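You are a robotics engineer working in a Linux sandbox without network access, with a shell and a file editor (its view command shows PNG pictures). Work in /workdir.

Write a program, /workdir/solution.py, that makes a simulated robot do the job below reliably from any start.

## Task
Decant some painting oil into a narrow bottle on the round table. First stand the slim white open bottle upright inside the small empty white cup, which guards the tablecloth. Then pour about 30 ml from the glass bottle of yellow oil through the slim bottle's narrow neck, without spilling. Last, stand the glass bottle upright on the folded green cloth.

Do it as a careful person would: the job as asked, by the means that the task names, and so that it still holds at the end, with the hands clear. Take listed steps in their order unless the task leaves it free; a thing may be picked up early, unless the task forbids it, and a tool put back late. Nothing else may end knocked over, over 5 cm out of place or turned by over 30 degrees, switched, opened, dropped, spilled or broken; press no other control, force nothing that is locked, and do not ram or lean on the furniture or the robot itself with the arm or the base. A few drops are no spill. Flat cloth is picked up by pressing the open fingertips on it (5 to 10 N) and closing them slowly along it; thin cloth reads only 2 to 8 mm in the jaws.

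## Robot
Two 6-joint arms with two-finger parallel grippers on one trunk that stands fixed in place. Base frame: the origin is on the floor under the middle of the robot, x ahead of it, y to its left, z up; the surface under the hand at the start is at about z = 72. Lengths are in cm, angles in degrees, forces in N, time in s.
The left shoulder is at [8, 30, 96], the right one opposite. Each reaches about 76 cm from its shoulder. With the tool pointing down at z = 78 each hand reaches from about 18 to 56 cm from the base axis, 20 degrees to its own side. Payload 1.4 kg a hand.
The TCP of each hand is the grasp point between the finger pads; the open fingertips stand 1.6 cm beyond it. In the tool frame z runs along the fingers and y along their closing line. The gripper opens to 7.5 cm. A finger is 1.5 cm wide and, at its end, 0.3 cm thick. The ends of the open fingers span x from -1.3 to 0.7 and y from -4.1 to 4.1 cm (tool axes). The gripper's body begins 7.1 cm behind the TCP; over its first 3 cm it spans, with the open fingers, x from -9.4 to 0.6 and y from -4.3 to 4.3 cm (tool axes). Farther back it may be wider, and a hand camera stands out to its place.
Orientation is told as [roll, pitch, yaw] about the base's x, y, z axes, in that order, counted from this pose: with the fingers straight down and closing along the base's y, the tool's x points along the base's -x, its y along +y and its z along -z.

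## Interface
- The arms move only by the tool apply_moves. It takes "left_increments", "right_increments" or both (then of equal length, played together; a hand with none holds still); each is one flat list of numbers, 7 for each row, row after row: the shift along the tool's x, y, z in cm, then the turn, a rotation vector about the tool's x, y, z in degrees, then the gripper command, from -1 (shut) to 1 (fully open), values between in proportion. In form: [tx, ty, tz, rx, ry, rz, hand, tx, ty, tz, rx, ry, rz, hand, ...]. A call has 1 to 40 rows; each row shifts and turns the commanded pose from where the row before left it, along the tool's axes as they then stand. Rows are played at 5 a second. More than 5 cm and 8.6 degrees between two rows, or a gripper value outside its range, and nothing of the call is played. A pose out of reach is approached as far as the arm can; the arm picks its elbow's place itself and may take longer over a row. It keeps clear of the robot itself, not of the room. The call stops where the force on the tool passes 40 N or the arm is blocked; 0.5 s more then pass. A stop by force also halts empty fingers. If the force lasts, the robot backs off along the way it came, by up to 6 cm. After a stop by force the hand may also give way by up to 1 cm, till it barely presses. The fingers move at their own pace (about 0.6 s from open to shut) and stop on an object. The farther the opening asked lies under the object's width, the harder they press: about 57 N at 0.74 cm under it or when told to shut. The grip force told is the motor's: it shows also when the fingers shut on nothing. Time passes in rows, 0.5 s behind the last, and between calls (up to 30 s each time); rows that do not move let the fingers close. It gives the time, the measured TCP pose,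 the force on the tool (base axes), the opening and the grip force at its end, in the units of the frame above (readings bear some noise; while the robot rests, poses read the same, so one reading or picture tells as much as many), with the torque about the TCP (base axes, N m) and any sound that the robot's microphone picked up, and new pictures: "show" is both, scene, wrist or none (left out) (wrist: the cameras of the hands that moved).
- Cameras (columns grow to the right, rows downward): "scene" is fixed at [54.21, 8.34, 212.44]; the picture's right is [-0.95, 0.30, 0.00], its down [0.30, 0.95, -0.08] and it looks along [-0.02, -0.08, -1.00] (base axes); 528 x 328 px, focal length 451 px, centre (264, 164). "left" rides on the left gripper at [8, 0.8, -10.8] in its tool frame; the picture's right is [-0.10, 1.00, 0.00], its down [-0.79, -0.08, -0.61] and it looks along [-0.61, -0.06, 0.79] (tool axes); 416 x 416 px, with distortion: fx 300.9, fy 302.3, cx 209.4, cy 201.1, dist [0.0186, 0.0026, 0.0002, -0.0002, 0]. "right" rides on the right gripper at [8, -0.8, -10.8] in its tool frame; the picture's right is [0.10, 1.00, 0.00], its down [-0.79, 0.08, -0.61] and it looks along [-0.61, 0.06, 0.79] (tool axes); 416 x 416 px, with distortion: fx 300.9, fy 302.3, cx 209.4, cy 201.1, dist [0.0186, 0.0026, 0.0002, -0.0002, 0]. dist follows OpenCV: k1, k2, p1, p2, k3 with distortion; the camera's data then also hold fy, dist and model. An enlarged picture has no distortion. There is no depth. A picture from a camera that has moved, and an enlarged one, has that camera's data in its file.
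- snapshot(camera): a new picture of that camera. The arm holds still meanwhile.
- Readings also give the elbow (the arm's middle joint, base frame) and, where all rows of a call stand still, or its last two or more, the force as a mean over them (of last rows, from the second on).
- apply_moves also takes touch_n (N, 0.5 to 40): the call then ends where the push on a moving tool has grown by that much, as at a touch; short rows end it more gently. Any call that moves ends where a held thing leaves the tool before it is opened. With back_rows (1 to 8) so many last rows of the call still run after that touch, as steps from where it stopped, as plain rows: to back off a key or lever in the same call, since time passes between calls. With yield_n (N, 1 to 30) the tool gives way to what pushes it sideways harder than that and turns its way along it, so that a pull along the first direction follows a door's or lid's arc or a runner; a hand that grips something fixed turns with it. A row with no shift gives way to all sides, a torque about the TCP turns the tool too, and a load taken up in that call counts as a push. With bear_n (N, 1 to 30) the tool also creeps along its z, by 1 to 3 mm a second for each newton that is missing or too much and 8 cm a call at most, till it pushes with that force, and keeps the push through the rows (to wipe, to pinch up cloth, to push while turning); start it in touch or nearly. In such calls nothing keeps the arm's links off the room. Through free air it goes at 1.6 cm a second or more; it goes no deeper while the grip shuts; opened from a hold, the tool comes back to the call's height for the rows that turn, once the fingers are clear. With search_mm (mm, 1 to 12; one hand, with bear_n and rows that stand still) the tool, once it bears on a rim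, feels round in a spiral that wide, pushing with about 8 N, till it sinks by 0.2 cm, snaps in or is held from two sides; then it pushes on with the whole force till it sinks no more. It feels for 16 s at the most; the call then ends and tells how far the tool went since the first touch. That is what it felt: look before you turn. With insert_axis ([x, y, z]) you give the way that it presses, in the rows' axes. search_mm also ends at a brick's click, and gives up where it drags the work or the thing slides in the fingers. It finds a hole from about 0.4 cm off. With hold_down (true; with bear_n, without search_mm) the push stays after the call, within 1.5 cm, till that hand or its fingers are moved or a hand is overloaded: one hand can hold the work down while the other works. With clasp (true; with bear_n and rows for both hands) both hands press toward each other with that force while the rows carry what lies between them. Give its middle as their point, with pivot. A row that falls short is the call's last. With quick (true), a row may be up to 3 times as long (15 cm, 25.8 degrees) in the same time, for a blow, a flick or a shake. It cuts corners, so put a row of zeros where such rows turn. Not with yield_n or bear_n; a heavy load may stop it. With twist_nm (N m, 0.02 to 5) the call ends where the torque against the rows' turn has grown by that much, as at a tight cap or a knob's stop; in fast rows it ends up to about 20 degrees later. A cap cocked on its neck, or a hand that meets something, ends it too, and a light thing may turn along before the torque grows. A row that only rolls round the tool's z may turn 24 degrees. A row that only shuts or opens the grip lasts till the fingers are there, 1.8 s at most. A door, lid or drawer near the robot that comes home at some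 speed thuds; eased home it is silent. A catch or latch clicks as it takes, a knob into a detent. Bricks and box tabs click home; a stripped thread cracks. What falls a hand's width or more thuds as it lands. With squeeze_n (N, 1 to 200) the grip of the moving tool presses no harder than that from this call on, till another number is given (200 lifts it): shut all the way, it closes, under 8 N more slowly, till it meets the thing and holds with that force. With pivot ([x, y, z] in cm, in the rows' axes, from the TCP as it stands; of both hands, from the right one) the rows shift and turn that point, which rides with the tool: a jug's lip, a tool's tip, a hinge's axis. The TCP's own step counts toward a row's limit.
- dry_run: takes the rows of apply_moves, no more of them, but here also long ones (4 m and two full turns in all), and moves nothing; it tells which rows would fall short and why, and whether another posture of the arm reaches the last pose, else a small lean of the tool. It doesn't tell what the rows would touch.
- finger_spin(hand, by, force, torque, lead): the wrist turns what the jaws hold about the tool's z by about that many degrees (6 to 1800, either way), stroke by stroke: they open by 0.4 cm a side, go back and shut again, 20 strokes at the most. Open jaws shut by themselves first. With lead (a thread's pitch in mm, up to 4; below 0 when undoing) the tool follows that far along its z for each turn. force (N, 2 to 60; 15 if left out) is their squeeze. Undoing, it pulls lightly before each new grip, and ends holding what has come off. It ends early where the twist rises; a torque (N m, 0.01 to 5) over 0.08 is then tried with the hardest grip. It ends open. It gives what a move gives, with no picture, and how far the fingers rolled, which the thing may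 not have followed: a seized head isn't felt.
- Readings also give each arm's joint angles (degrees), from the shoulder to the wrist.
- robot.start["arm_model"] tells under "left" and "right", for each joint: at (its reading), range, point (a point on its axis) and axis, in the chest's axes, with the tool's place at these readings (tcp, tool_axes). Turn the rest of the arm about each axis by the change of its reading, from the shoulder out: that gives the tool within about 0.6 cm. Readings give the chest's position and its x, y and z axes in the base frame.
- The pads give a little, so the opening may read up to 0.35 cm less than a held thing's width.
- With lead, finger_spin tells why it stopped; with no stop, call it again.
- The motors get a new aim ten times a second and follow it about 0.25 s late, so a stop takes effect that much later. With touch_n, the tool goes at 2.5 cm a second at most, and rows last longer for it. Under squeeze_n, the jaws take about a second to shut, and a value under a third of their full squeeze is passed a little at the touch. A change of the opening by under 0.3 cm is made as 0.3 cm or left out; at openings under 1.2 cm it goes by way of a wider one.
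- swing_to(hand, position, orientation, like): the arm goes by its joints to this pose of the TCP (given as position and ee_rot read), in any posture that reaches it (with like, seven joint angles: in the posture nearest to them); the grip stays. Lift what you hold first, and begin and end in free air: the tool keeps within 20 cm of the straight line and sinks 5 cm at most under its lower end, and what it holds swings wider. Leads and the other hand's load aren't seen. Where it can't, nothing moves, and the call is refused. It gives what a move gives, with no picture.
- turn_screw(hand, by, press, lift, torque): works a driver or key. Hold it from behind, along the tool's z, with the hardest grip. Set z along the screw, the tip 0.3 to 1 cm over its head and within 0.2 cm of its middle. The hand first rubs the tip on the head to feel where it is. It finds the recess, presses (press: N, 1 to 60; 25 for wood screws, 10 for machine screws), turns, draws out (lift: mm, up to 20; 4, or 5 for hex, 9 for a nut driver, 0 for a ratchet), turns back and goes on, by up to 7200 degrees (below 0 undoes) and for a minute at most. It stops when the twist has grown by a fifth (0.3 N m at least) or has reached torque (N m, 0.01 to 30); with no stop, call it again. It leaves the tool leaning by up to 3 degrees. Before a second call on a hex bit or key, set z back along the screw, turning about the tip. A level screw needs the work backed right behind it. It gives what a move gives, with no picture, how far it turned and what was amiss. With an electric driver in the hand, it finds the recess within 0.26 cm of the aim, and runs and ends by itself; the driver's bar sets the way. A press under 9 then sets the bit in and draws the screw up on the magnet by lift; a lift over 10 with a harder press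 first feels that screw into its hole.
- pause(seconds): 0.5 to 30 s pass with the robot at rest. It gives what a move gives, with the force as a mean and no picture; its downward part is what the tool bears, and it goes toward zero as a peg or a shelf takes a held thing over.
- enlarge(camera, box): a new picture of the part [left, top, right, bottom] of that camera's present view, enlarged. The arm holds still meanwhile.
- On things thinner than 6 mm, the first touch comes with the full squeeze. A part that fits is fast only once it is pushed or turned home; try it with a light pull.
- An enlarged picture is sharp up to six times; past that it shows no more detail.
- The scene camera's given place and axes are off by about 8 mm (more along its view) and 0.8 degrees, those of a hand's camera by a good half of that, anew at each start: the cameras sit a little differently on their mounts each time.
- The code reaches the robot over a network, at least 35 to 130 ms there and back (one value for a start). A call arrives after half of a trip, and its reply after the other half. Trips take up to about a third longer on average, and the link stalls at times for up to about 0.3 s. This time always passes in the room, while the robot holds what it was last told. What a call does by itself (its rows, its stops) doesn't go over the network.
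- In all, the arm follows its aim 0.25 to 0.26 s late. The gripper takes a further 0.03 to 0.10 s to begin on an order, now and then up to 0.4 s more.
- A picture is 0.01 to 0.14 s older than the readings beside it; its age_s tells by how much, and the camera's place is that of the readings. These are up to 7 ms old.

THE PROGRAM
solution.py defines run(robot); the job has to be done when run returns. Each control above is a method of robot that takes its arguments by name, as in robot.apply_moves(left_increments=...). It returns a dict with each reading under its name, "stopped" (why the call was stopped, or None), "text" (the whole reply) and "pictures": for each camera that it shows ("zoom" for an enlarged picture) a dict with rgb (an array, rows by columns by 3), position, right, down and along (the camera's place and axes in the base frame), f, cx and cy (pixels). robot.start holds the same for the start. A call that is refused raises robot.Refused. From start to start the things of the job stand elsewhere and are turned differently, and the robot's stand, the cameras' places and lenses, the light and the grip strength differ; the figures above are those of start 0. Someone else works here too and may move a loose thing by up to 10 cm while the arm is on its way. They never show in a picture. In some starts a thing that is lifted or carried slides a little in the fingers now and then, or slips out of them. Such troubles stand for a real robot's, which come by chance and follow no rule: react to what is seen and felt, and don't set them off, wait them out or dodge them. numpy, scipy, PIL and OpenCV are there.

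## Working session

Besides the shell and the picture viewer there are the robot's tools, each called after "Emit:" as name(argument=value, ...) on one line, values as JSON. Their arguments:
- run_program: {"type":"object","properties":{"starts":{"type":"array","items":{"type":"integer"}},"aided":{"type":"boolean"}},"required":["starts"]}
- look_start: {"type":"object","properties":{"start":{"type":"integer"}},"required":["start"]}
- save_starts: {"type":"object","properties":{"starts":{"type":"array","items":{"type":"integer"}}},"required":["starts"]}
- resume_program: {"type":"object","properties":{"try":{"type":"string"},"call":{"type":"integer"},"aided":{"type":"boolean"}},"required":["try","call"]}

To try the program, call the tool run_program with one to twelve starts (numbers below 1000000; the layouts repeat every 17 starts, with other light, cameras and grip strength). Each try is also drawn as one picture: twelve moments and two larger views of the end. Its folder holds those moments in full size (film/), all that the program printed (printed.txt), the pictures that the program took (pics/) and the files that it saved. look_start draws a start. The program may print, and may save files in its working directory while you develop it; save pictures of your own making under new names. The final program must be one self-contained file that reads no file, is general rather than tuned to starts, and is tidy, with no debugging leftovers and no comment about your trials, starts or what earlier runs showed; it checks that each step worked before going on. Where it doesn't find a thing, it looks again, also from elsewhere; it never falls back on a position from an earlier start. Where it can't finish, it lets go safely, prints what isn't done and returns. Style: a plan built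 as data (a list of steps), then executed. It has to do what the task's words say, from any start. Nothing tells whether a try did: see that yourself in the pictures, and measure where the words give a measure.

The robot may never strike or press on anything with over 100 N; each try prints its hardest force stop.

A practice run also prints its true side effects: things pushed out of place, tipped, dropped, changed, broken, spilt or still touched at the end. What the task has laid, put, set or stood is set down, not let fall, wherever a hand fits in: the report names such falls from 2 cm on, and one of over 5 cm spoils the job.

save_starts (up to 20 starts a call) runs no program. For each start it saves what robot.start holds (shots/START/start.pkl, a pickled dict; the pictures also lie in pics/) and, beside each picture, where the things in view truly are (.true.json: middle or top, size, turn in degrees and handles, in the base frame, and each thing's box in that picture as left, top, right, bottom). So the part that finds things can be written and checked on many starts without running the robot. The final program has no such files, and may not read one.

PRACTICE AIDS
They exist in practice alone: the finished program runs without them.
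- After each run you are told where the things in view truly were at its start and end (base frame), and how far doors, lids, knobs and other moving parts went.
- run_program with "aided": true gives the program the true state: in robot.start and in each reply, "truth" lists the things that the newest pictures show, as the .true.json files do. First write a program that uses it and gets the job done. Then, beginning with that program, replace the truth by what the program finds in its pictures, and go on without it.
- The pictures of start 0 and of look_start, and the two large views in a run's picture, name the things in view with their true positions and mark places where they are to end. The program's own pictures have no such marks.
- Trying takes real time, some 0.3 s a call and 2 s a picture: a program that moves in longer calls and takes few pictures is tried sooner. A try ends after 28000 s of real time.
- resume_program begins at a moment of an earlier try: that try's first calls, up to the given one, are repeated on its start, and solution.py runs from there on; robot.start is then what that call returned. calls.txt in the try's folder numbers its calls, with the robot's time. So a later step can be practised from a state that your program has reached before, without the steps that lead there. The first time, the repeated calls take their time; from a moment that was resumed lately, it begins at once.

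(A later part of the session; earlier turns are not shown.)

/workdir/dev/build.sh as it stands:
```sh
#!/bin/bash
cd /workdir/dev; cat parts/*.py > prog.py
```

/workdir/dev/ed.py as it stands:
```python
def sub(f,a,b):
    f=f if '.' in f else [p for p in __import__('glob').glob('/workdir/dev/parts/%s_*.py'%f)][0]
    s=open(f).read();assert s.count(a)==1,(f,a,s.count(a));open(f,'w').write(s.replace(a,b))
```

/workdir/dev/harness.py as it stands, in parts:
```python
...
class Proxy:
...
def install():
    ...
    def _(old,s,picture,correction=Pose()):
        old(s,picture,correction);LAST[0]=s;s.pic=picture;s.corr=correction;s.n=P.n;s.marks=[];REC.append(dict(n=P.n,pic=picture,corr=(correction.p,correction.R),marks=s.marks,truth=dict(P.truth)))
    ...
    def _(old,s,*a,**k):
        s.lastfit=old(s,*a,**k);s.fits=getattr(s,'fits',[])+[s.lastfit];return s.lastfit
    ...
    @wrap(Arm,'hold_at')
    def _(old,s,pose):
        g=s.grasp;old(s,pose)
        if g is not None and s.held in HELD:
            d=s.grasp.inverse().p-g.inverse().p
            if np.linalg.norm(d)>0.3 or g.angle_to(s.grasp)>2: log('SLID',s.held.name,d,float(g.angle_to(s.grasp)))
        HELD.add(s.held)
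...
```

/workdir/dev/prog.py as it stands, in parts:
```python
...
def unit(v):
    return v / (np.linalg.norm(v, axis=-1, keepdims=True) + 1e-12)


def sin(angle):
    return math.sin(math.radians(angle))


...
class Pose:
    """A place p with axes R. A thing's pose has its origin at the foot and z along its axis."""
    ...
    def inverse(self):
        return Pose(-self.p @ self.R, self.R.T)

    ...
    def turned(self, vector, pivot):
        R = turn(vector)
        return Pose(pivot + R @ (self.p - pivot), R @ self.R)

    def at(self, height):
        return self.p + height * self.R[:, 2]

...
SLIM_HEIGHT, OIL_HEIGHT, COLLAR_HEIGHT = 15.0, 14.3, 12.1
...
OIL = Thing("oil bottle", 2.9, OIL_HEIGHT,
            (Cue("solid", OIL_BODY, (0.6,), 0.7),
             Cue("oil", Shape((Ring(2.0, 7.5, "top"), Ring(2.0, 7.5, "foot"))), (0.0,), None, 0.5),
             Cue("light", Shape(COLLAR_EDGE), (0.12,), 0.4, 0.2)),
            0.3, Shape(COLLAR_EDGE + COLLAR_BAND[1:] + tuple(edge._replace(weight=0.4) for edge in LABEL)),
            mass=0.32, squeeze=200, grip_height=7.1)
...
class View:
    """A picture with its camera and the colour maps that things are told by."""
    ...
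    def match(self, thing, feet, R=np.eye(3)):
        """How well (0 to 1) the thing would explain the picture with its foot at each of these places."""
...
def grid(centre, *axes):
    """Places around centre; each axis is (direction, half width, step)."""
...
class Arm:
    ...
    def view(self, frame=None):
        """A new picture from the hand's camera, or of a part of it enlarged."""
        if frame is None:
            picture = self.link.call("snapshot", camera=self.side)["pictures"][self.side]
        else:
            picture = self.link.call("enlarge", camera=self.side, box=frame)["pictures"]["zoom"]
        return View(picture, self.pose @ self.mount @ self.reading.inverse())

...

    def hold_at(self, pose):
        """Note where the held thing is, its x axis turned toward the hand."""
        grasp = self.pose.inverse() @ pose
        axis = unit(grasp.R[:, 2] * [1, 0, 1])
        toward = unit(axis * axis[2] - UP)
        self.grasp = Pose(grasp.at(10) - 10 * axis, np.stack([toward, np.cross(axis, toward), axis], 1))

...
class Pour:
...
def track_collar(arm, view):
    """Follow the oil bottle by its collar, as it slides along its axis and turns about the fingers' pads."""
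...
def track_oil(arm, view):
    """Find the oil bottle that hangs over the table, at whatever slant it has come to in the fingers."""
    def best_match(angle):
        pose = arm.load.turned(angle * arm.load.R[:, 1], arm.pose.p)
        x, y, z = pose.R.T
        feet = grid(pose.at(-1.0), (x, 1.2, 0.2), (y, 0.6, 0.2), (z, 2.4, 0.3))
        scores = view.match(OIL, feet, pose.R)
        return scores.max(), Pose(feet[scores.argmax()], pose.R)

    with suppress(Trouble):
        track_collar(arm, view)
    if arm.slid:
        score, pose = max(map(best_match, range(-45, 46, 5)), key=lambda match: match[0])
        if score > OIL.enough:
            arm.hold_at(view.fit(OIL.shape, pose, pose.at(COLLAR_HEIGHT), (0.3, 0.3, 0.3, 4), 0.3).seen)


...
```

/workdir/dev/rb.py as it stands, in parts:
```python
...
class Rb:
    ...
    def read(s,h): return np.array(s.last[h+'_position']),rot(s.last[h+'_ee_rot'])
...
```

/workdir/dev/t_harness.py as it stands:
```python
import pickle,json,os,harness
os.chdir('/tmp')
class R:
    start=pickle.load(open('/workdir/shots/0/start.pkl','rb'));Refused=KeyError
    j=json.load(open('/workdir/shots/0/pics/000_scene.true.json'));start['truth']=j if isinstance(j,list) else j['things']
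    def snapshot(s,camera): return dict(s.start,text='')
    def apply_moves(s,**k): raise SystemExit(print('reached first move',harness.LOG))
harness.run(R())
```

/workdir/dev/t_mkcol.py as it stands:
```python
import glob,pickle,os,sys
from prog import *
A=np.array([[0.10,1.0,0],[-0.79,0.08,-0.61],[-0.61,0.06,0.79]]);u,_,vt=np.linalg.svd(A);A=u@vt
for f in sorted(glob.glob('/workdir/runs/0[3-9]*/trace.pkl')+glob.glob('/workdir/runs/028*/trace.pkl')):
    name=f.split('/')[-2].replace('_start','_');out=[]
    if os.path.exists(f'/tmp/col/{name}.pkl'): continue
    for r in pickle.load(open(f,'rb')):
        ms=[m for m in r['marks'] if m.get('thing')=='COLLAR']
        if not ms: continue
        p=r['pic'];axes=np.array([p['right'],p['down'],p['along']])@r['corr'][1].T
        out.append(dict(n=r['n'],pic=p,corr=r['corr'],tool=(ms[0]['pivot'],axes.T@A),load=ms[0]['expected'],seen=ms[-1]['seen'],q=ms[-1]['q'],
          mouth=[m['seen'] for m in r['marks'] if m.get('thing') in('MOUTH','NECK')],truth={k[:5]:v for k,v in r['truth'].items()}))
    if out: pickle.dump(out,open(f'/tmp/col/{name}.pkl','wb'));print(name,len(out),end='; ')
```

View /workdir/dev/m.png

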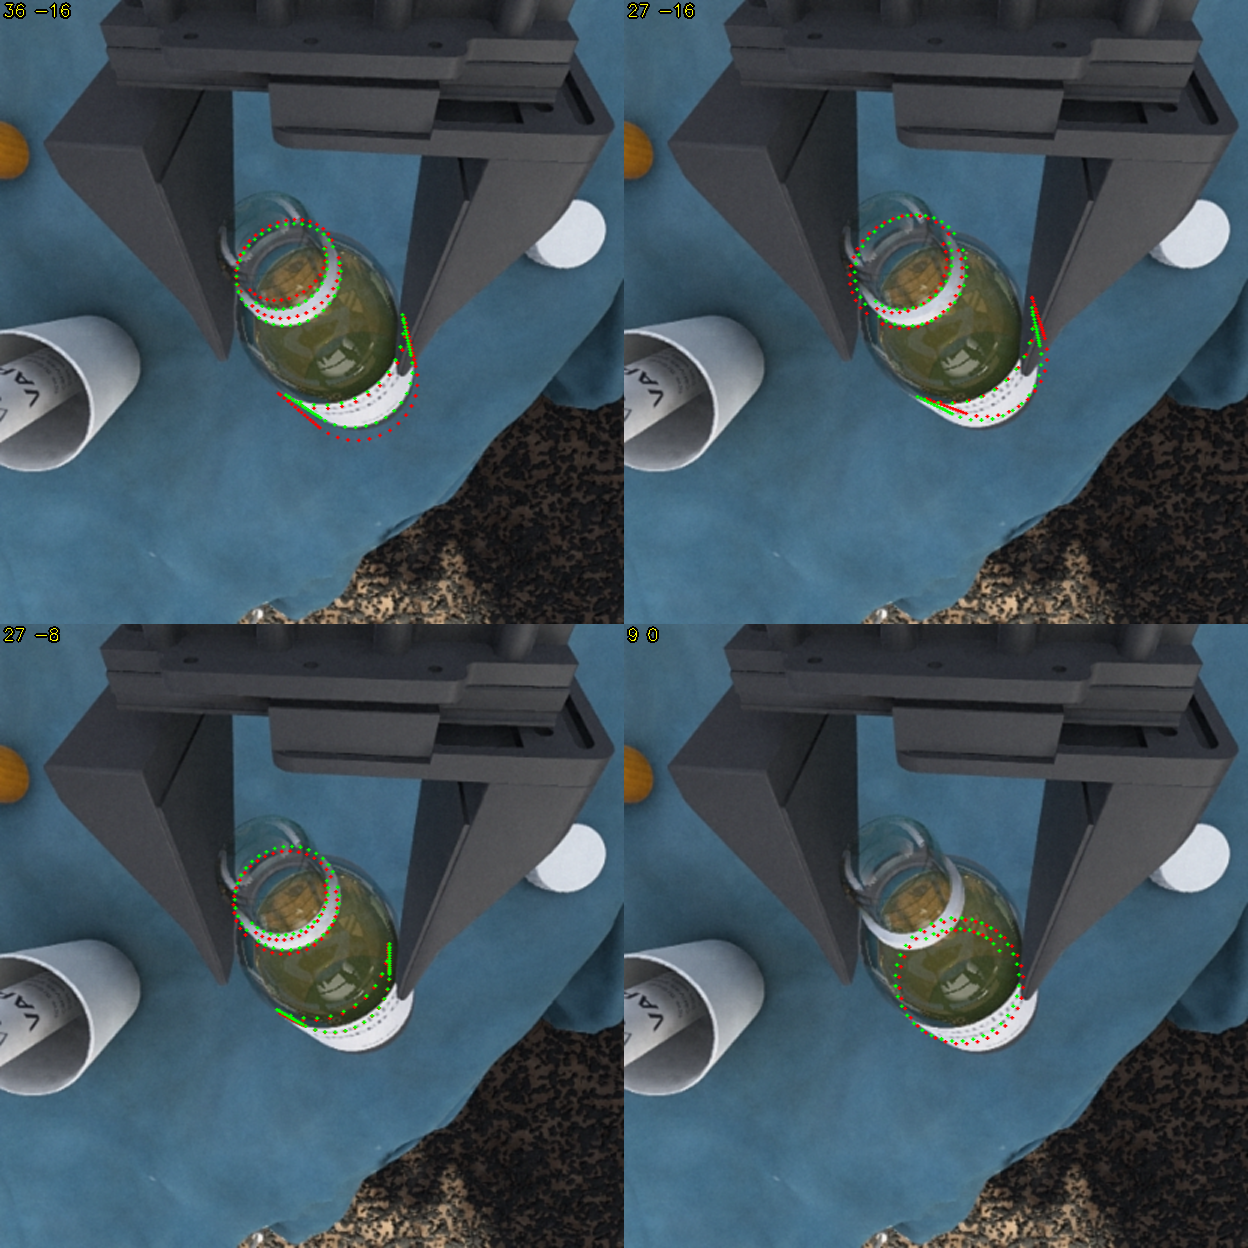

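```bash
cd /workdir/dev; cat > /tmp/e.py <<'EOF'
from ed import sub
sub('g', '''    def best_match(angle):
        pose = arm.load.turned(angle * arm.load.R[:, 1], arm.pose.p)
        x, y, z = pose.R.T
        feet = grid(pose.at(-1.0), (x, 1.2, 0.2), (y, 0.6, 0.2), (z, 2.4, 0.3))
        scores = view.match(OIL, feet, pose.R)
        return scores.max(), Pose(feet[scores.argmax()], pose.R)

    with suppress(Trouble):
        track_collar(arm, view)
    if arm.slid:
        score, pose = max(map(best_match, range(-45, 46, 5)), key=lambda match: match[0])
        if score > OIL.enough:
            arm.hold_at(view.fit(OIL.shape, pose, pose.at(COLLAR_HEIGHT), (0.3, 0.3, 0.3, 4), 0.3).seen)
''', '''    def best_match(angles):
        pose = arm.load.turned(arm.load.R[:, :2] @ angles, arm.pose.p)
        x, y, z = pose.R.T
        feet = grid(pose.at(-1.0), (x, 1.5, 0.25), (y, 0.75, 0.25), (z, 2.4, 0.4))
        scores = view.match(OIL, feet, pose.R)
        return scores.max(), Pose(feet[scores.argmax()], pose.R)

    if not arm.slid:
        with suppress(Trouble):
            track_collar(arm, view)
    if arm.slid:
        matches = sorted(map(best_match, product(range(-24, 25, 8), range(-45, 46, 9))), key=lambda match: -match[0])
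        fits = [view.fit(OIL.shape, pose, pose.at(COLLAR_HEIGHT), (0.3, 0.3, 0.3, 6), 0.3) for _, pose in matches[:4]]
        best = max(fits, key=lambda fit: fit.quality)
        if best.quality > 0.55:
            arm.hold_at(best.seen, square=False)
''')
sub('d', '''    def hold_at(self, pose):
        """Note where the held thing is, its x axis turned toward the hand."""
        grasp = self.pose.inverse() @ pose
        axis = unit(grasp.R[:, 2] * [1, 0, 1])
''', '''    def hold_at(self, pose, square=True):
        """Note where the held thing is, its x axis turned toward the hand; square, it lies flat on the pads."""
        grasp = self.pose.inverse() @ pose
        axis = unit(grasp.R[:, 2] * [1, not square, 1])
''')
EOF
PYTHONPATH=.:$PYTHONPATH python /tmp/e.py; ./build.sh; PYTHONPATH=.:$PYTHONPATH python t_mkcol.py
cat > t_swung2.py <<'EOF'
import glob,pickle,sys,time
from multiprocessing import Pool
from draw import *
np.set_printoptions(suppress=True,precision=2,linewidth=220)
class A:
    slid=True
    def hold_at(s,p,square=True): s.got=p
def one(f):
    out=[]
    for r in pickle.load(open(f,'rb')):
        load=Pose(*r['load'])
        if load.tilt>10: continue
        a=A();a.load=load;a.pose=Pose(*r['tool']);a.got=None;v=View(r['pic'],Pose(*r['corr']))
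        q=[];old=v.fit
        def fit(*x,**k):
            s=old(*x,**k);q.append(s.quality);return s
        v.fit=fit
        track_oil(a,v);t=r['truth'].get('linse',{})
        out.append('%s n%d q %s %s true tilt %s'%(f[9:-4],r['n'],np.array(q),a.got and 'axis %s d %s'%((np.degrees(a.got.R[:,2]@load.R)[:2]).round(0),((a.got.at(12)-load.at(12))@load.R).round(1)),t.get('tilt')))
        break
    return out
if __name__=='__main__':
    fs=sorted(glob.glob('/tmp/col/0[34]*.pkl'))[-44:]
    with Pool(4) as p:
        for o in p.map(one,fs):
            for l in o: print(l)
EOF
nproc; time OMP_NUM_THREADS=1 PYTHONPATH=.:$PYTHONPATH python t_swung2.py
```

```text
042_169 1; 2
037_130 n99 q [0.97 0.97 0.97 0.97] axis [-1. -3.] d [ 0.1  0.1 -0. ] true tilt 1
038_140 n49 q [0.99 0.74 0.99 0.94] axis [1. 1.] d [-0.   0.1 -0. ] true tilt 1
038_141 n47 q [0.99 0.99 1.   1.  ] axis [ 0. -3.] d [ 0.  -0.3  0. ] true tilt 1
038_143 n50 q [0.96 0.96 0.87 0.97] axis [2. 3.] d [ 0. -0.  0.] true tilt 1
038_144 n53 q [0.88 0.92 0.83 0.88] axis [-1.  1.] d [-0.1 -0.1 -0.1] true tilt 1
038_145 n50 q [0.97 0.97 0.99 0.99] axis [0. 2.] d [-0.1 -0.  -0. ] true tilt 1
038_146 n54 q [0.96 0.81 0.96 0.96] axis [-0.  2.] d [ 0.  -0.1  0. ] true tilt 1
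038_147 n49 q [0.96 0.97 0.97 0.95] axis [-0. -4.] d [-0.   0.1 -0.1] true tilt 1
038_151 n50 q [0.98 0.98 0.98 0.98] axis [-0.  1.] d [-0.   0.2  0. ] true tilt 1
038_152 n54 q [1.   1.   0.98 0.98] axis [-1. -0.] d [-0.  -0.2  0. ] true tilt 1
038_153 n46 q [1.   0.93 1.   0.33] axis [2. 4.] d [ 0. -0.  0.] true tilt 0
038_156 n81 q [0.99 0.98 0.98 0.99] axis [2. 0.] d [-0.  -0.  -0.1] true tilt 0
039_125 n50 q [0.98 0.98 0.98 0.97] axis [3. 4.] d [-0.1  0.   0. ] true tilt 1
039_135 n52 q [0.99 0.99 0.99 0.91] axis [2. 5.] d [ 0.   0.2 -0. ] true tilt 1
039_137 n51 q [1.   0.66 0.99 0.99] axis [-2. -2.] d [ 0.1 -0.4  0.1] true tilt 1
039_146 n56 q [0.98 0.98 0.79 0.98] axis [1. 0.] d [ 0.  -0.1 -0.1] true tilt 1
039_150 n51 q [1.   1.   0.98 0.95] axis [-1.  1.] d [-0.   0.1  0. ] true tilt 1
039_153 n50 q [0.89 0.94 0.98 0.92] axis [1. 3.] d [-0.  -0.   0.1] true tilt 0
039_160 n65 q [0.86 0.89 0.87 0.88] axis [-0. -0.] d [-0. -0. -0.] true tilt 1
039_161 n102 q [0.9  0.88 0.93 0.79] axis [ 1. -3.] d [ 0.   0.  -0.2] true tilt 1
039_162 n49 q [0.97 0.97 0.97 0.97] axis [1. 3.] d [ 0.  -0.1 -0. ] true tilt 1
039_163 n54 q [0.97 0.97 0.97 0.97] axis [2. 4.] d [ 0.1  0.1 -0. ] true tilt 2
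039_164 n52 q [0.85 0.89 0.92 0.92] axis [1. 3.] d [-0.   0.2 -0. ] true tilt 1
039_165 n48 q [0.96 0.96 0.36 0.96] axis [ 0. -1.] d [ 0.  -0.2 -0. ] true tilt 1
040_166 n52 q [0.98 0.95 0.76 0.97] axis [-0. -3.] d [ 0.  -0.2  0.1] true tilt 1
040_167 n69 q [0.85 0.87 0.68 0.98] axis [1. 2.] d [-0.1 -0.   0. ] true tilt 0
040_168 n48 q [1.   0.99 1.   0.99] axis [1. 2.] d [-0.  -0.2 -0. ] true tilt 1
040_169 n53 q [0.98 0.98 0.98 0.99] axis [-1. -0.] d [ 0.1 -0.   0.1] true tilt 0
040_170 n51 q [0.99 0.99 0.93 0.99] axis [-0. -4.] d [ 0.1  0.  -0. ] true tilt 1
040_171 n50 q [0.9  0.89 0.89 0.96] axis [ 2. -2.] d [-0.1  0.  -0. ] true tilt 1
040_172 n69 q [1.   1.   1.   0.99] axis [-0.  3.] d [-0.  -0.1  0.1] true tilt 0
040_174 n51 q [0.98 0.77 0.99 0.98] axis [2. 5.] d [0.  0.1 0.1] true tilt 1
040_175 n49 q [0.94 0.95 0.92 0.36] axis [-0. -3.] d [ 0.1 -0.2 -0. ] true tilt 0
040_176 n50 q [0.98 0.98 0.93 0.91] axis [2. 4.] d [-0.  -0.1  0. ] true tilt 1
040_177 n50 q [0.98 0.98 0.99 0.99] axis [-1.  0.] d [ 0.1 -0.1  0.1] true tilt 0
041_156 n80 q [0.99 0.98 0.97 0.98] axis [-1. -0.] d [-0.  -0.1  0. ] true tilt 0
041_167 n50 q [0.84 0.91 0.98 0.97] axis [3. 6.] d [0.  0.  0.1] true tilt 1
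041_169 n54 q [0.97 0.83 0.98 0.99] axis [2. 4.] d [-0.2 -0.  -0. ] true tilt 1
041_172 n79 q [0.66 0.93 0.84 0.99] axis [3. 4.] d [ 0.   0.2 -2.3] true tilt 3
041_173 n81 q [0.72 0.99 0.96 0.75] axis [2. 1.] d [-0.1 -0.  -0.1] true tilt 1
041_178 n53 q [0.95 0.97 0.95 0.97] axis [3. 4.] d [ 0.  0. -0.] true tilt 1
041_179 n48 q [0.97 0.99 0.97 0.97] axis [-1.  0.] d [ 0.1 -0.   0.1] true tilt 0
041_190 n102 q [0.96 0.76 0.96 0.94] axis [-2.  1.] d [ 0. -0.  0.] true tilt 1
042_169 n10 q [0.81 0.6  0.64 0.36] axis [30. 13.] d [ 1.6  0.8 -4. ] true tilt 35
real	3m20.267s
user	5m54.690s
sys	0m21.426s
```

```bash
cd /workdir/dev; cat > /tmp/e.py <<'EOF'
from ed import sub
sub('g', '''            arm.hold_at(best.seen, square=False)
''', '''            arm.hold_at(best.seen, square=abs(best.seen.R[:, 2] @ arm.pose.R[:, 1]) < sin(8))
''')
EOF
PYTHONPATH=.:$PYTHONPATH python /tmp/e.py; ./build.sh; PYTHONPATH=.:$PYTHONPATH python t_harness.py; cat ../solution.py
```

```text
ng>", line 9, in factory
  File "/workdir/dev/prog.py", line 484, in call
    reply = getattr(self.robot, control)(**arguments)
            ~~~~~~~^^^^^^^^^^^^^^^^^^^^^
  File "/workdir/dev/harness.py", line 24, in __getattr__
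    f=getattr(s.r,k)
AttributeError: 'R' object has no attribute 'pause'

import sys
sys.path.insert(0,'/workdir/dev')
from harness import run
```

Emit:
resume_program(try="041_start169", call=66, aided=true)

```text
start 169: the program ran to its end; ended at 194 s after 10 calls; force stops 0; side effects: oil bottle is still touched; picture: runs/043_start169/film.png
truly, at the start (base frame, cm): empty varnish bottle middle [60.2, 6.1, 79.5], turned 34.0 degrees; mixing cup top [64.5, 14.3, 72.4], turned 139.0 degrees; linseed oil bottle middle [49.0, 3.5, 79.1], turned -112.0 degrees; folded cleaning cloth middle [54.6, -16.7, 73.0], turned -169.0 degrees; water tub middle [53.9, -44.8, 78.2], turned -153.0 degrees; white bottle cap middle [37.5, -2.1, 73.1], turned -135.0 degrees; mixing cup middle [64.5, 14.3, 75.5], turned 139.0 degrees; paint tube middle [68.8, -34.4, 72.7], turned 130.0 degrees; paint tube middle [70.3, -36.1, 72.7], turned 130.0 degrees; tube cap middle [72.4, -31.4, 73.1], turned 130.0 degrees; paint tube middle [71.9, -37.9, 72.7], turned 130.0 degrees; tube cap middle [73.9, -33.1, 73.1], turned 130.0 degrees; narrow white paintbrush middle [76.3, 25.2, 79.2], turned -157.0 degrees; paint tube middle [73.2, -39.8, 72.7], turned 130.0 degrees; tube cap middle [75.5, -34.9, 73.1], turned 130.0 degrees; red brush pot middle [77.3, 26.7, 77.0], turned -135.0 degrees
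truly, at the end (base frame, cm): empty varnish bottle middle [62.3, 12.3, 79.9], turned 42.0 degrees; mixing cup top [62.0, 12.6, 72.4], turned 141.0 degrees; linseed oil bottle middle [48.5, 4.1, 81.8], turned -112.0 degrees; folded cleaning cloth middle [54.6, -16.7, 73.0], turned -169.0 degrees; white bottle cap middle [37.5, -2.1, 73.1], turned -135.0 degrees; mixing cup middle [62.0, 12.6, 75.5], turned 141.0 degrees; orange bottle cap middle [69.3, 1.4, 73.2], turned -135.0 degrees; narrow white paintbrush middle [76.3, 25.2, 79.2], turned -157.0 degrees; dark putty eraser middle [83.1, 11.3, 72.9]; red brush pot middle [77.3, 26.7, 77.0], turned -135.0 degrees; paint tube middle [79.4, -24.7, 72.7], turned 131.0 degrees; tube cap middle [72.4, -31.4, 73.1], turned 130.0 degrees; tube cap middle [82.9, -21.7, 73.1], turned 131.0 degrees; paint tube middle [68.8, -34.4, 72.7], turned 130.0 degrees
truly, parts that move: charcoal box tray slides from 0 (shut) to 82 (open) mm: 0 at the start, 0 to 0 on the way, 0 at the end
^^^^^^^^^^^^^^^^^^^^^^^^^
  File "/workdir/dev/harness.py", line 36, in <lambda>
    old=getattr(cls,name);setattr(cls,name,lambda *a,**k:f(old,*a,**k))
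                                                         ~^^^^^^^^^^^^
TypeError: install.<locals>._() got an unexpected keyword argument 'square'
```

```bash
cd /workdir/dev; python - <<'EOF'
s=open('harness.py').read()
s=s.replace("""    def _(old,s,pose):
        g=s.grasp;old(s,pose)""","""    def _(old,s,pose,**k):
        g=s.grasp;old(s,pose,**k)""")
open('harness.py','w').write(s)
EOF
```

```text
(no output)
```

Emit:
resume_program(try="041_start169", call=66, aided=true)

```text
start 169: the program ran to its end; ended at 407 s after 140 calls; force stops 0; side effects: none; picture: runs/044_start169/film.png
truly, at the start (base frame, cm): empty varnish bottle middle [60.2, 6.1, 79.5], turned 34.0 degrees; mixing cup top [64.5, 14.3, 72.4], turned 139.0 degrees; linseed oil bottle middle [49.0, 3.5, 79.1], turned -112.0 degrees; folded cleaning cloth middle [54.6, -16.7, 73.0], turned -169.0 degrees; water tub middle [53.9, -44.8, 78.2], turned -153.0 degrees; white bottle cap middle [37.5, -2.1, 73.1], turned -135.0 degrees; mixing cup middle [64.5, 14.3, 75.5], turned 139.0 degrees; paint tube middle [68.8, -34.4, 72.7], turned 130.0 degrees; paint tube middle [70.3, -36.1, 72.7], turned 130.0 degrees; tube cap middle [72.4, -31.4, 73.1], turned 130.0 degrees; paint tube middle [71.9, -37.9, 72.7], turned 130.0 degrees; tube cap middle [73.9, -33.1, 73.1], turned 130.0 degrees; narrow white paintbrush middle [76.3, 25.2, 79.2], turned -157.0 degrees; paint tube middle [73.2, -39.8, 72.7], turned 130.0 degrees; tube cap middle [75.5, -34.9, 73.1], turned 130.0 degrees; red brush pot middle [77.3, 26.7, 77.0], turned -135.0 degrees
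truly, at the end (base frame, cm): empty varnish bottle middle [62.3, 12.3, 79.9], turned 42.0 degrees; mixing cup top [62.0, 12.6, 72.4], turned 141.0 degrees; linseed oil bottle middle [55.1, -15.5, 81.2], turned -128.0 degrees; folded cleaning cloth middle [54.6, -16.7, 73.0], turned -169.0 degrees; water tub middle [53.9, -44.8, 78.2], turned -153.0 degrees; white bottle cap middle [37.5, -2.1, 73.1], turned -135.0 degrees; mixing cup middle [62.0, 12.6, 75.5], turned 141.0 degrees
truly, parts that move: charcoal box tray slides from 0 (shut) to 82 (open) mm: 0 at the start, 0 to 0 on the way, 0 at the end
done, with about 29 ml poured
```

```bash
cd /workdir; grep -v GAP runs/044_start169/trace.txt | cut -c1-190 | head -70
```

```text
0 t147 LIVE KEYS ['stopped', 'text', 'clock', 'left_position', 'left_ee_rot', 'left_ft_force', 'left_ft_torque', 'left_opening', 'left_grip_force', 'left_joint angles', 'left_elbow', 'right_
0 t147   see FINGERS sc 0.98 q 1.00 (1.00 1.00) d [ 0.31 -0.07 -0.07] lean [-0. -0. -0.] 
0 t147 mount left [ 0.31  0.07 -0.08]
0 t147   see FINGERS sc 0.92 q 0.95 (0.95 0.95) d [ 0.18  0.26 -0.05] lean [ 0. -0.  0.] 
0 t147 mount right [ 0.18 -0.26 -0.04]
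1 t149 KEYS pause True True [67.9, 14.1, -67.8]
2 t149 KEYS snapshot False False None
2 t149 ## free the hands after a setback
3 t152 KEYS apply_moves True True [67.9, 14.1, -67.8]
3 t152 l 9 at [58.9 34.8 93.3] err [1.6  0.6  0.16] dq [ 0.1 -0.5  0.8 -5.   0.4 -0.1] sl 0 op 7.48
4 t159 l 30 at [31.1 33.  99.1] err [0.06 0.   0.08] dq [ 0.   0.1 -0.3  0.2 -0.1  0.1] sl 10 op 7.48
7 t180 r 76 at [ 37.  -20.9  91.2] err [-0.04  0.15 -0.18] dq [ 0.3  0.1  0.2 -0.3 -0.2  0.7] sl 18 op 5.59 T [ 37.1 -19.6  87.1] 36
7 t180 ## set a bottle down to take it anew
9 t194 r 51 at [48.9  3.1 86. ] err [-0.05 -0.18 -0.54] dq [-0.2  0.4  0.5 -0.5  0.  -0. ] sl 14 op 5.56 T [48.4  4.1 81.5] 34
10 t194   inhand true-own [-1.06 -0.17 -4.31] tilt 34 own 0
10 t194 SLID oil bottle [-0.54 -0.72  2.74] 43.83
11 t207 r 16 at [48.3  3.5 88.8] err [-0.23 -0.09  0.  ] dq [-0.1 -0.1  0.1  0.6  0.4  0. ] sl 17 op 5.56 T [49.   2.6 84.5] 3
12 t207   inhand true-own [ 0.17  0.42 -1.29] tilt 3 own 2
12 t207 SLID oil bottle [-0.1  -0.56  1.1 ] 4.20
13 t215 r 2 at [48.3  3.5 87.9] err [-0.23 -0.08  0.06] dq [ 0.1 -0.2 -0.1  0.9 -0.1 -0.1] sl 17 op 5.56 T [49.1  2.5 83.6] 3
14 t216 r 2 at [48.5  3.5 87.4] err [ 0.04 -0.07 -0.09] dq [-0.1  0.1  0.1 -0.1 -0.1 -0. ] sl 17 op 5.56 T [49.3  2.7 83.1] 3
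15 t218 r 2 at [48.5  3.5 86.7] err [-0.03 -0.05 -0.34] dq [-0.   0.5 -0.3  0.3 -0.  -0.1] sl 17 op 5.56 T [49.2  2.6 82.4] 3
16 t219 r 2 at [48.6  3.5 86.6] err [ 0.12 -0.02 -0.09] dq [-0.1  0.3 -0.2 -0.1  0.1 -0.1] sl 17 op 5.56 T [49.4  2.7 82.3] 3
17 t220 r 3 at [48.5  3.5 86.4] err [ 0.04 -0.03  0.08] dq [-0.  -0.1 -0.1  0.1 -0.1 -0.1] sl 17 op 5.56 T [49.4  2.7 82.1] 3
18 t222 r 3 at [48.5  3.5 85.9] err [ 0.04 -0.05  0.06] dq [-0.   0.1 -0.5  0.6 -0.1 -0.1] sl 17 op 5.56 T [49.3  2.7 81.6] 3
19 t224 r 3 at [48.5  3.5 85.5] err [ 0.04 -0.02  0.02] dq [-0.   0.2 -0.5  0.6 -0.1 -0.1] sl 17 op 5.56 T [49.3  2.7 81.2] 3
20 t225 r 3 at [48.7  3.6 85.3] err [0.19 0.07 0.23] dq [-0.   0.2 -0.8  0.5 -0.  -0.2] sl 17 op 5.56 T [49.5  2.8 81. ] 3
21 t227 r 2 at [48.6  3.6 84.6] err [ 0.07  0.04 -0.07] dq [ 0.   0.4 -0.6  0.3 -0.  -0.1] sl 17 op 5.56 T [49.4  2.7 80.3] 3
22 t228 r 3 at [48.8  3.6 84.5] err [0.32 0.09 0.24] dq [-0.1  0.1 -0.6 -0.1  0.  -0. ] sl 17 op 5.56 T [49.6  2.9 80.2] 3
23 t230 r 3 at [48.4  3.5 83.8] err [-0.11 -0.03 -0.07] dq [ 0.   0.2 -0.4  0.7  0.  -0.1] sl 17 op 5.56 T [49.2  2.6 79.5] 3
24 t232 r 3 at [48.8  3.7 83.6] err [0.25 0.18 0.11] dq [ 0.1  0.1 -0.1 -0.8 -0.   0.1] sl 17 op 5.56 T [49.6  2.9 79.3] 3
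25 t233 r 3 at [48.9  3.7 83.6] err [0.4  0.16 0.51] dq [-0.1 -0.3 -0.4 -0.5  0.1 -0.1] sl 17 op 5.56 T [49.7  2.9 79.3] 3
26 t235 r 2 at [48.8  3.9 83.6] err [0.35 0.3  0.9 ] dq [ 0.1 -0.5 -0.7  0.1  0.2 -0. ] sl 17 op 5.56 T [49.7  3.  79.3] 3
27 t236 r 3 at [48.7  3.6 83.5] err [ 0.18 -0.01 -0.09] dq [-0.   0.3 -0.5  0.1 -0.2 -0.2] sl 17 op 5.56 T [49.5  2.7 79.2] 2
29 t241 r 10 at [48.4  2.5 94.2] err [ 0.2   0.19 -0.09] dq [ 0.2  0.6 -0.9  0.1 -0.4 -0.1] sl 18 op 7.46
29 t241 ## see that it stands upright
30 t245 l 16 at [50.  17.7 88.1] err [0.09 0.11 0.01] dq [ 0.2  0.1 -0.2  0.1  0.  -0. ] sl 35 op 7.48
31 t245   see CUP sc 0.81 q 0.87 (0.46 0.87 0.87) d [-0.35 -0.4   0.56] lean [-0.5 -2.8 -0. ] true-place [ 0.55  0.6  -0.56]
31 t245   see NECK sc 0.66 q 0.84 (0.84 0.75 0.84 0.84 0.84) d [-0.11 -0.19 -0.09] lean [-0.2 -0.1 -0. ] 
31 t245 ## pick up the oil bottle
32 t251 l 16 at [30.8 32.8 99. ] err [-0.21 -0.17 -0.04] dq [-0.4 -0.1  0.3  0.2  0.  -0.1] sl 10 op 7.48
33 t257 r 23 at [37.8 -4.5 92.2] err [0.08 0.08 0.21] dq [-0.  -0.3  0.1 -0.4  0.1  0.1] sl 36 op 7.46
34 t257 watch 0.62 0.74 0.86 oil  [48.8  2.6]e[0.7 0.4] cup [62. 12.]e[0.  0.6] gree [ 54.6 -17.1]e[0.  0.4]
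35 t257   see OIL sc 0.43 q 0.87 (0.37 0.87) d [1.31 1.4  0.15] lean [ 1.5 -2.7  0. ] true-place [-0.66 -1.01 -0.15]
36 t267 r 25 at [51.8 -3.2 86.3] err [0.12 0.01 0.35] dq [-0.  -0.5  0.1 -0.2 -0.1  0. ] sl 17 op 7.46
37 t267   see OIL sc 0.60 q 0.81 (0.26 0.81) d [-0.9  -1.38  0.83] lean [2.9 0.7 0. ] true-place [ 0.24  0.37 -0.98]
38 t270 r 4 at [50.2 -1.1 83.4] err [ 0.11 -0.13 -0.06] dq [-0.2  0.1  0.1 -0.3  0.1 -0.3] sl 20 op 7.46
39 t270   see OIL sc 0.61 q 0.82 (0.82 0.82) d [-0.07  0.14  0.12] lean [ 0.2 -0.   0. ] true-place [ 0.31  0.24 -1.1 ]
40 t272 r 5 at [49.4  2.7 80.5] err [ 0.2  -0.03  0.32] dq [-0.2  0.  -0.6  0.4  0.4 -0.3] sl 13 op 7.46
41 t272   see OIL sc 0.54 q 0.91 (0.91 0.91 0.91) d [0.14 0.11 0.08] lean [-0.  0. -0.] true-place [ 0.17  0.13 -1.18]
42 t274 r 1 at [49.4  2.8 80.6] err [ 0.07 -0.05  0.29] dq [-0.1 -0.3 -0.1  0.3  0.1 -0.2] sl 13 op 7.46
43 t276 SLID oil bottle [ 0.76  1.27 -3.83] 46.31
43 t276 GRIP 5.61 [0.1  0.03 7.38] bend [ 1.96 -2.83  0.72]
44 t278 r 9 at [49.2  2.9 87.2] err [-0.13  0.04 -0.08] dq [ 0.1  0.2 -0.   0.4  0.3  0.4] sl 13 op 5.61 T [49.2  3.3 85.7] 1
45 t278   inhand true-own [-0.28  0.14 -1.27] tilt 1 own 1
45 t278   see COLLAR sc 0.91 q 0.98 d [ 0.01  0.07 -0.01]
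45 t278 ## pour 30 ml into the slim bottle
46 t278 watch 0.75 0.44 cup [62.4 12.3]e[-0.4  0.3] gree [ 55.  -16.8]e[-0.4  0.1]
47 t286 l 24 at [59.  27.5 85.1] err [-0.19  0.13 -0.62] dq [ 0.1  0.3  0.7 -0.4  0.4 -0.2] sl 11 op 7.48
48 t286   see CUP sc 0.82 q 0.86 (0.86 0.86 0.86 0.49 0.60) d [-0.77  0.77  0.69] lean [ 0.9 -3.2  0. ] true-place [ 0.34 -0.43 -0.69]
49 t290 l 7 at [58.3 28.  86.2] err [-0.09 -0.07 -0.21] dq [-0.1  0.5 -0.6  0.7 -0.   0.3] sl 16 op 7.48
50 t290   see CUP sc 0.83 q 0.89 (0.89 0.89 0.89) d [-0.03  0.07  0.27] lean [ 0.9 -0.1  0. ] true-place [ 0.37 -0.5  -0.96]
50 t290 STANCE 150 10 64 watch [-5.85 28.58 -0.99]
54 t308 r 67 at [67.4  9.4 90.9] err [-0.01  0.02 -0.46] dq [ 0.2  0.4 -0.3  0.5 -0.6 -0. ] sl 12 op 5.61 T [67.9  9.5 89.8] 64
55 t308   inhand true-own [-0.37 -0.7  -0.53] tilt 64 own 64
55 t308   see COLLAR sc 0.74 q 0.89 d [ 0.01  0.1  -0.08]
55 t308   see MOUTH sc 1.00 q 0.93 (0.15 0.93) d [ 0.46 -0.81 -0.62] lean [-0.9  0.1 -0. ] 
55 t308 AIM gap [ 0.55 -0.59  4.16] tilt 63.9 mouth [61.97 12.09 88.67] true [ 0.7  -0.45  4.46] tilt 64
56 t308 KEYS enlarge False False None
56 t308   see BAND sc 0.50 q 0.78 (0.78 0.78 0.78) d [-0.02 -0.03  0.09] lean [-0.1 -0.2 -0. ] 
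```

```bash
cd /workdir/dev; rm -f extra.py; ./build.sh; cp -r parts /tmp/parts_044; cp prog.py ../solution.py; cd ..; wc -l solution.py; awk 'length>120' solution.py; python -m pyflakes solution.py 2>&1 | head; python - <<'EOF'
import ast,re
s=open('/workdir/solution.py').read();t=ast.parse(s)
names=set()
for n in ast.walk(t):
    if isinstance(n,(ast.FunctionDef,ast.ClassDef)): names.add(n.name)
    if isinstance(n,ast.Name) and isinstance(n.ctx,ast.Store): names.add(n.id)
    if isinstance(n,ast.Attribute) and isinstance(n.ctx,ast.Store): names.add(n.attr)
print([n for n in names if len(re.findall(r'\b'+n+r'\b',s))<2])
print(re.findall(r'truth|open\(|pickle',s))
EOF
head -c 1200 runs/044_start169/calls.txt
```

```text
1522 solution.py
python3.13: No module named pyflakes
['__matmul__']
[]
1 0.7 s snapshot
2 11.4 s apply_moves
3 11.5 s snapshot
4 12.8 s snapshot
5 18.2 s apply_moves
6 18.3 s snapshot
7 21.0 s apply_moves
8 21.1 s snapshot
9 23.4 s apply_moves
10 23.5 s snapshot
11 24.9 s apply_moves
12 29.9 s apply_moves
13 33.8 s apply_moves
14 33.9 s snapshot
15 41.2 s apply_moves
16 41.3 s snapshot
17 41.9 s snapshot
18 49.1 s apply_moves
19 49.2 s snapshot
20 50.6 s apply_moves
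21 54.2 s apply_moves
22 54.3 s snapshot
23 56.1 s apply_moves
24 56.2 s snapshot
25 58.2 s apply_moves
26 62.2 s apply_moves
27 64.2 s apply_moves
28 64.3 s snapshot
29 65.7 s apply_moves
30 67.3 s apply_moves
31 68.9 s apply_moves
32 70.5 s apply_moves
33 72.1 s apply_moves
34 73.5 s apply_moves
35 74.9 s apply_moves
36 76.5 s apply_moves
37 78.5 s apply_moves
38 81.3 s apply_moves
39 84.4 s apply_moves
40 84.5 s snapshot
41 89.4 s apply_moves
42 94.2 s apply_moves
43 94.3 s snapshot
44 94.8 s snapshot
45 104.2 s apply_moves
46 104.3 s snapshot
47 106.5 s apply_moves
48 106.6 s snapshot
49 108.8 s apply_moves
50 108.9 s snapshot
51 110.2 s apply_moves
52 112.4 s apply_moves
53 115.2 s apply_moves
54 115.3 s snapshot
55 115.6 s snapshot
56 121.9 s apply_moves
57 122.0 s snapshot
58 125.1 
```

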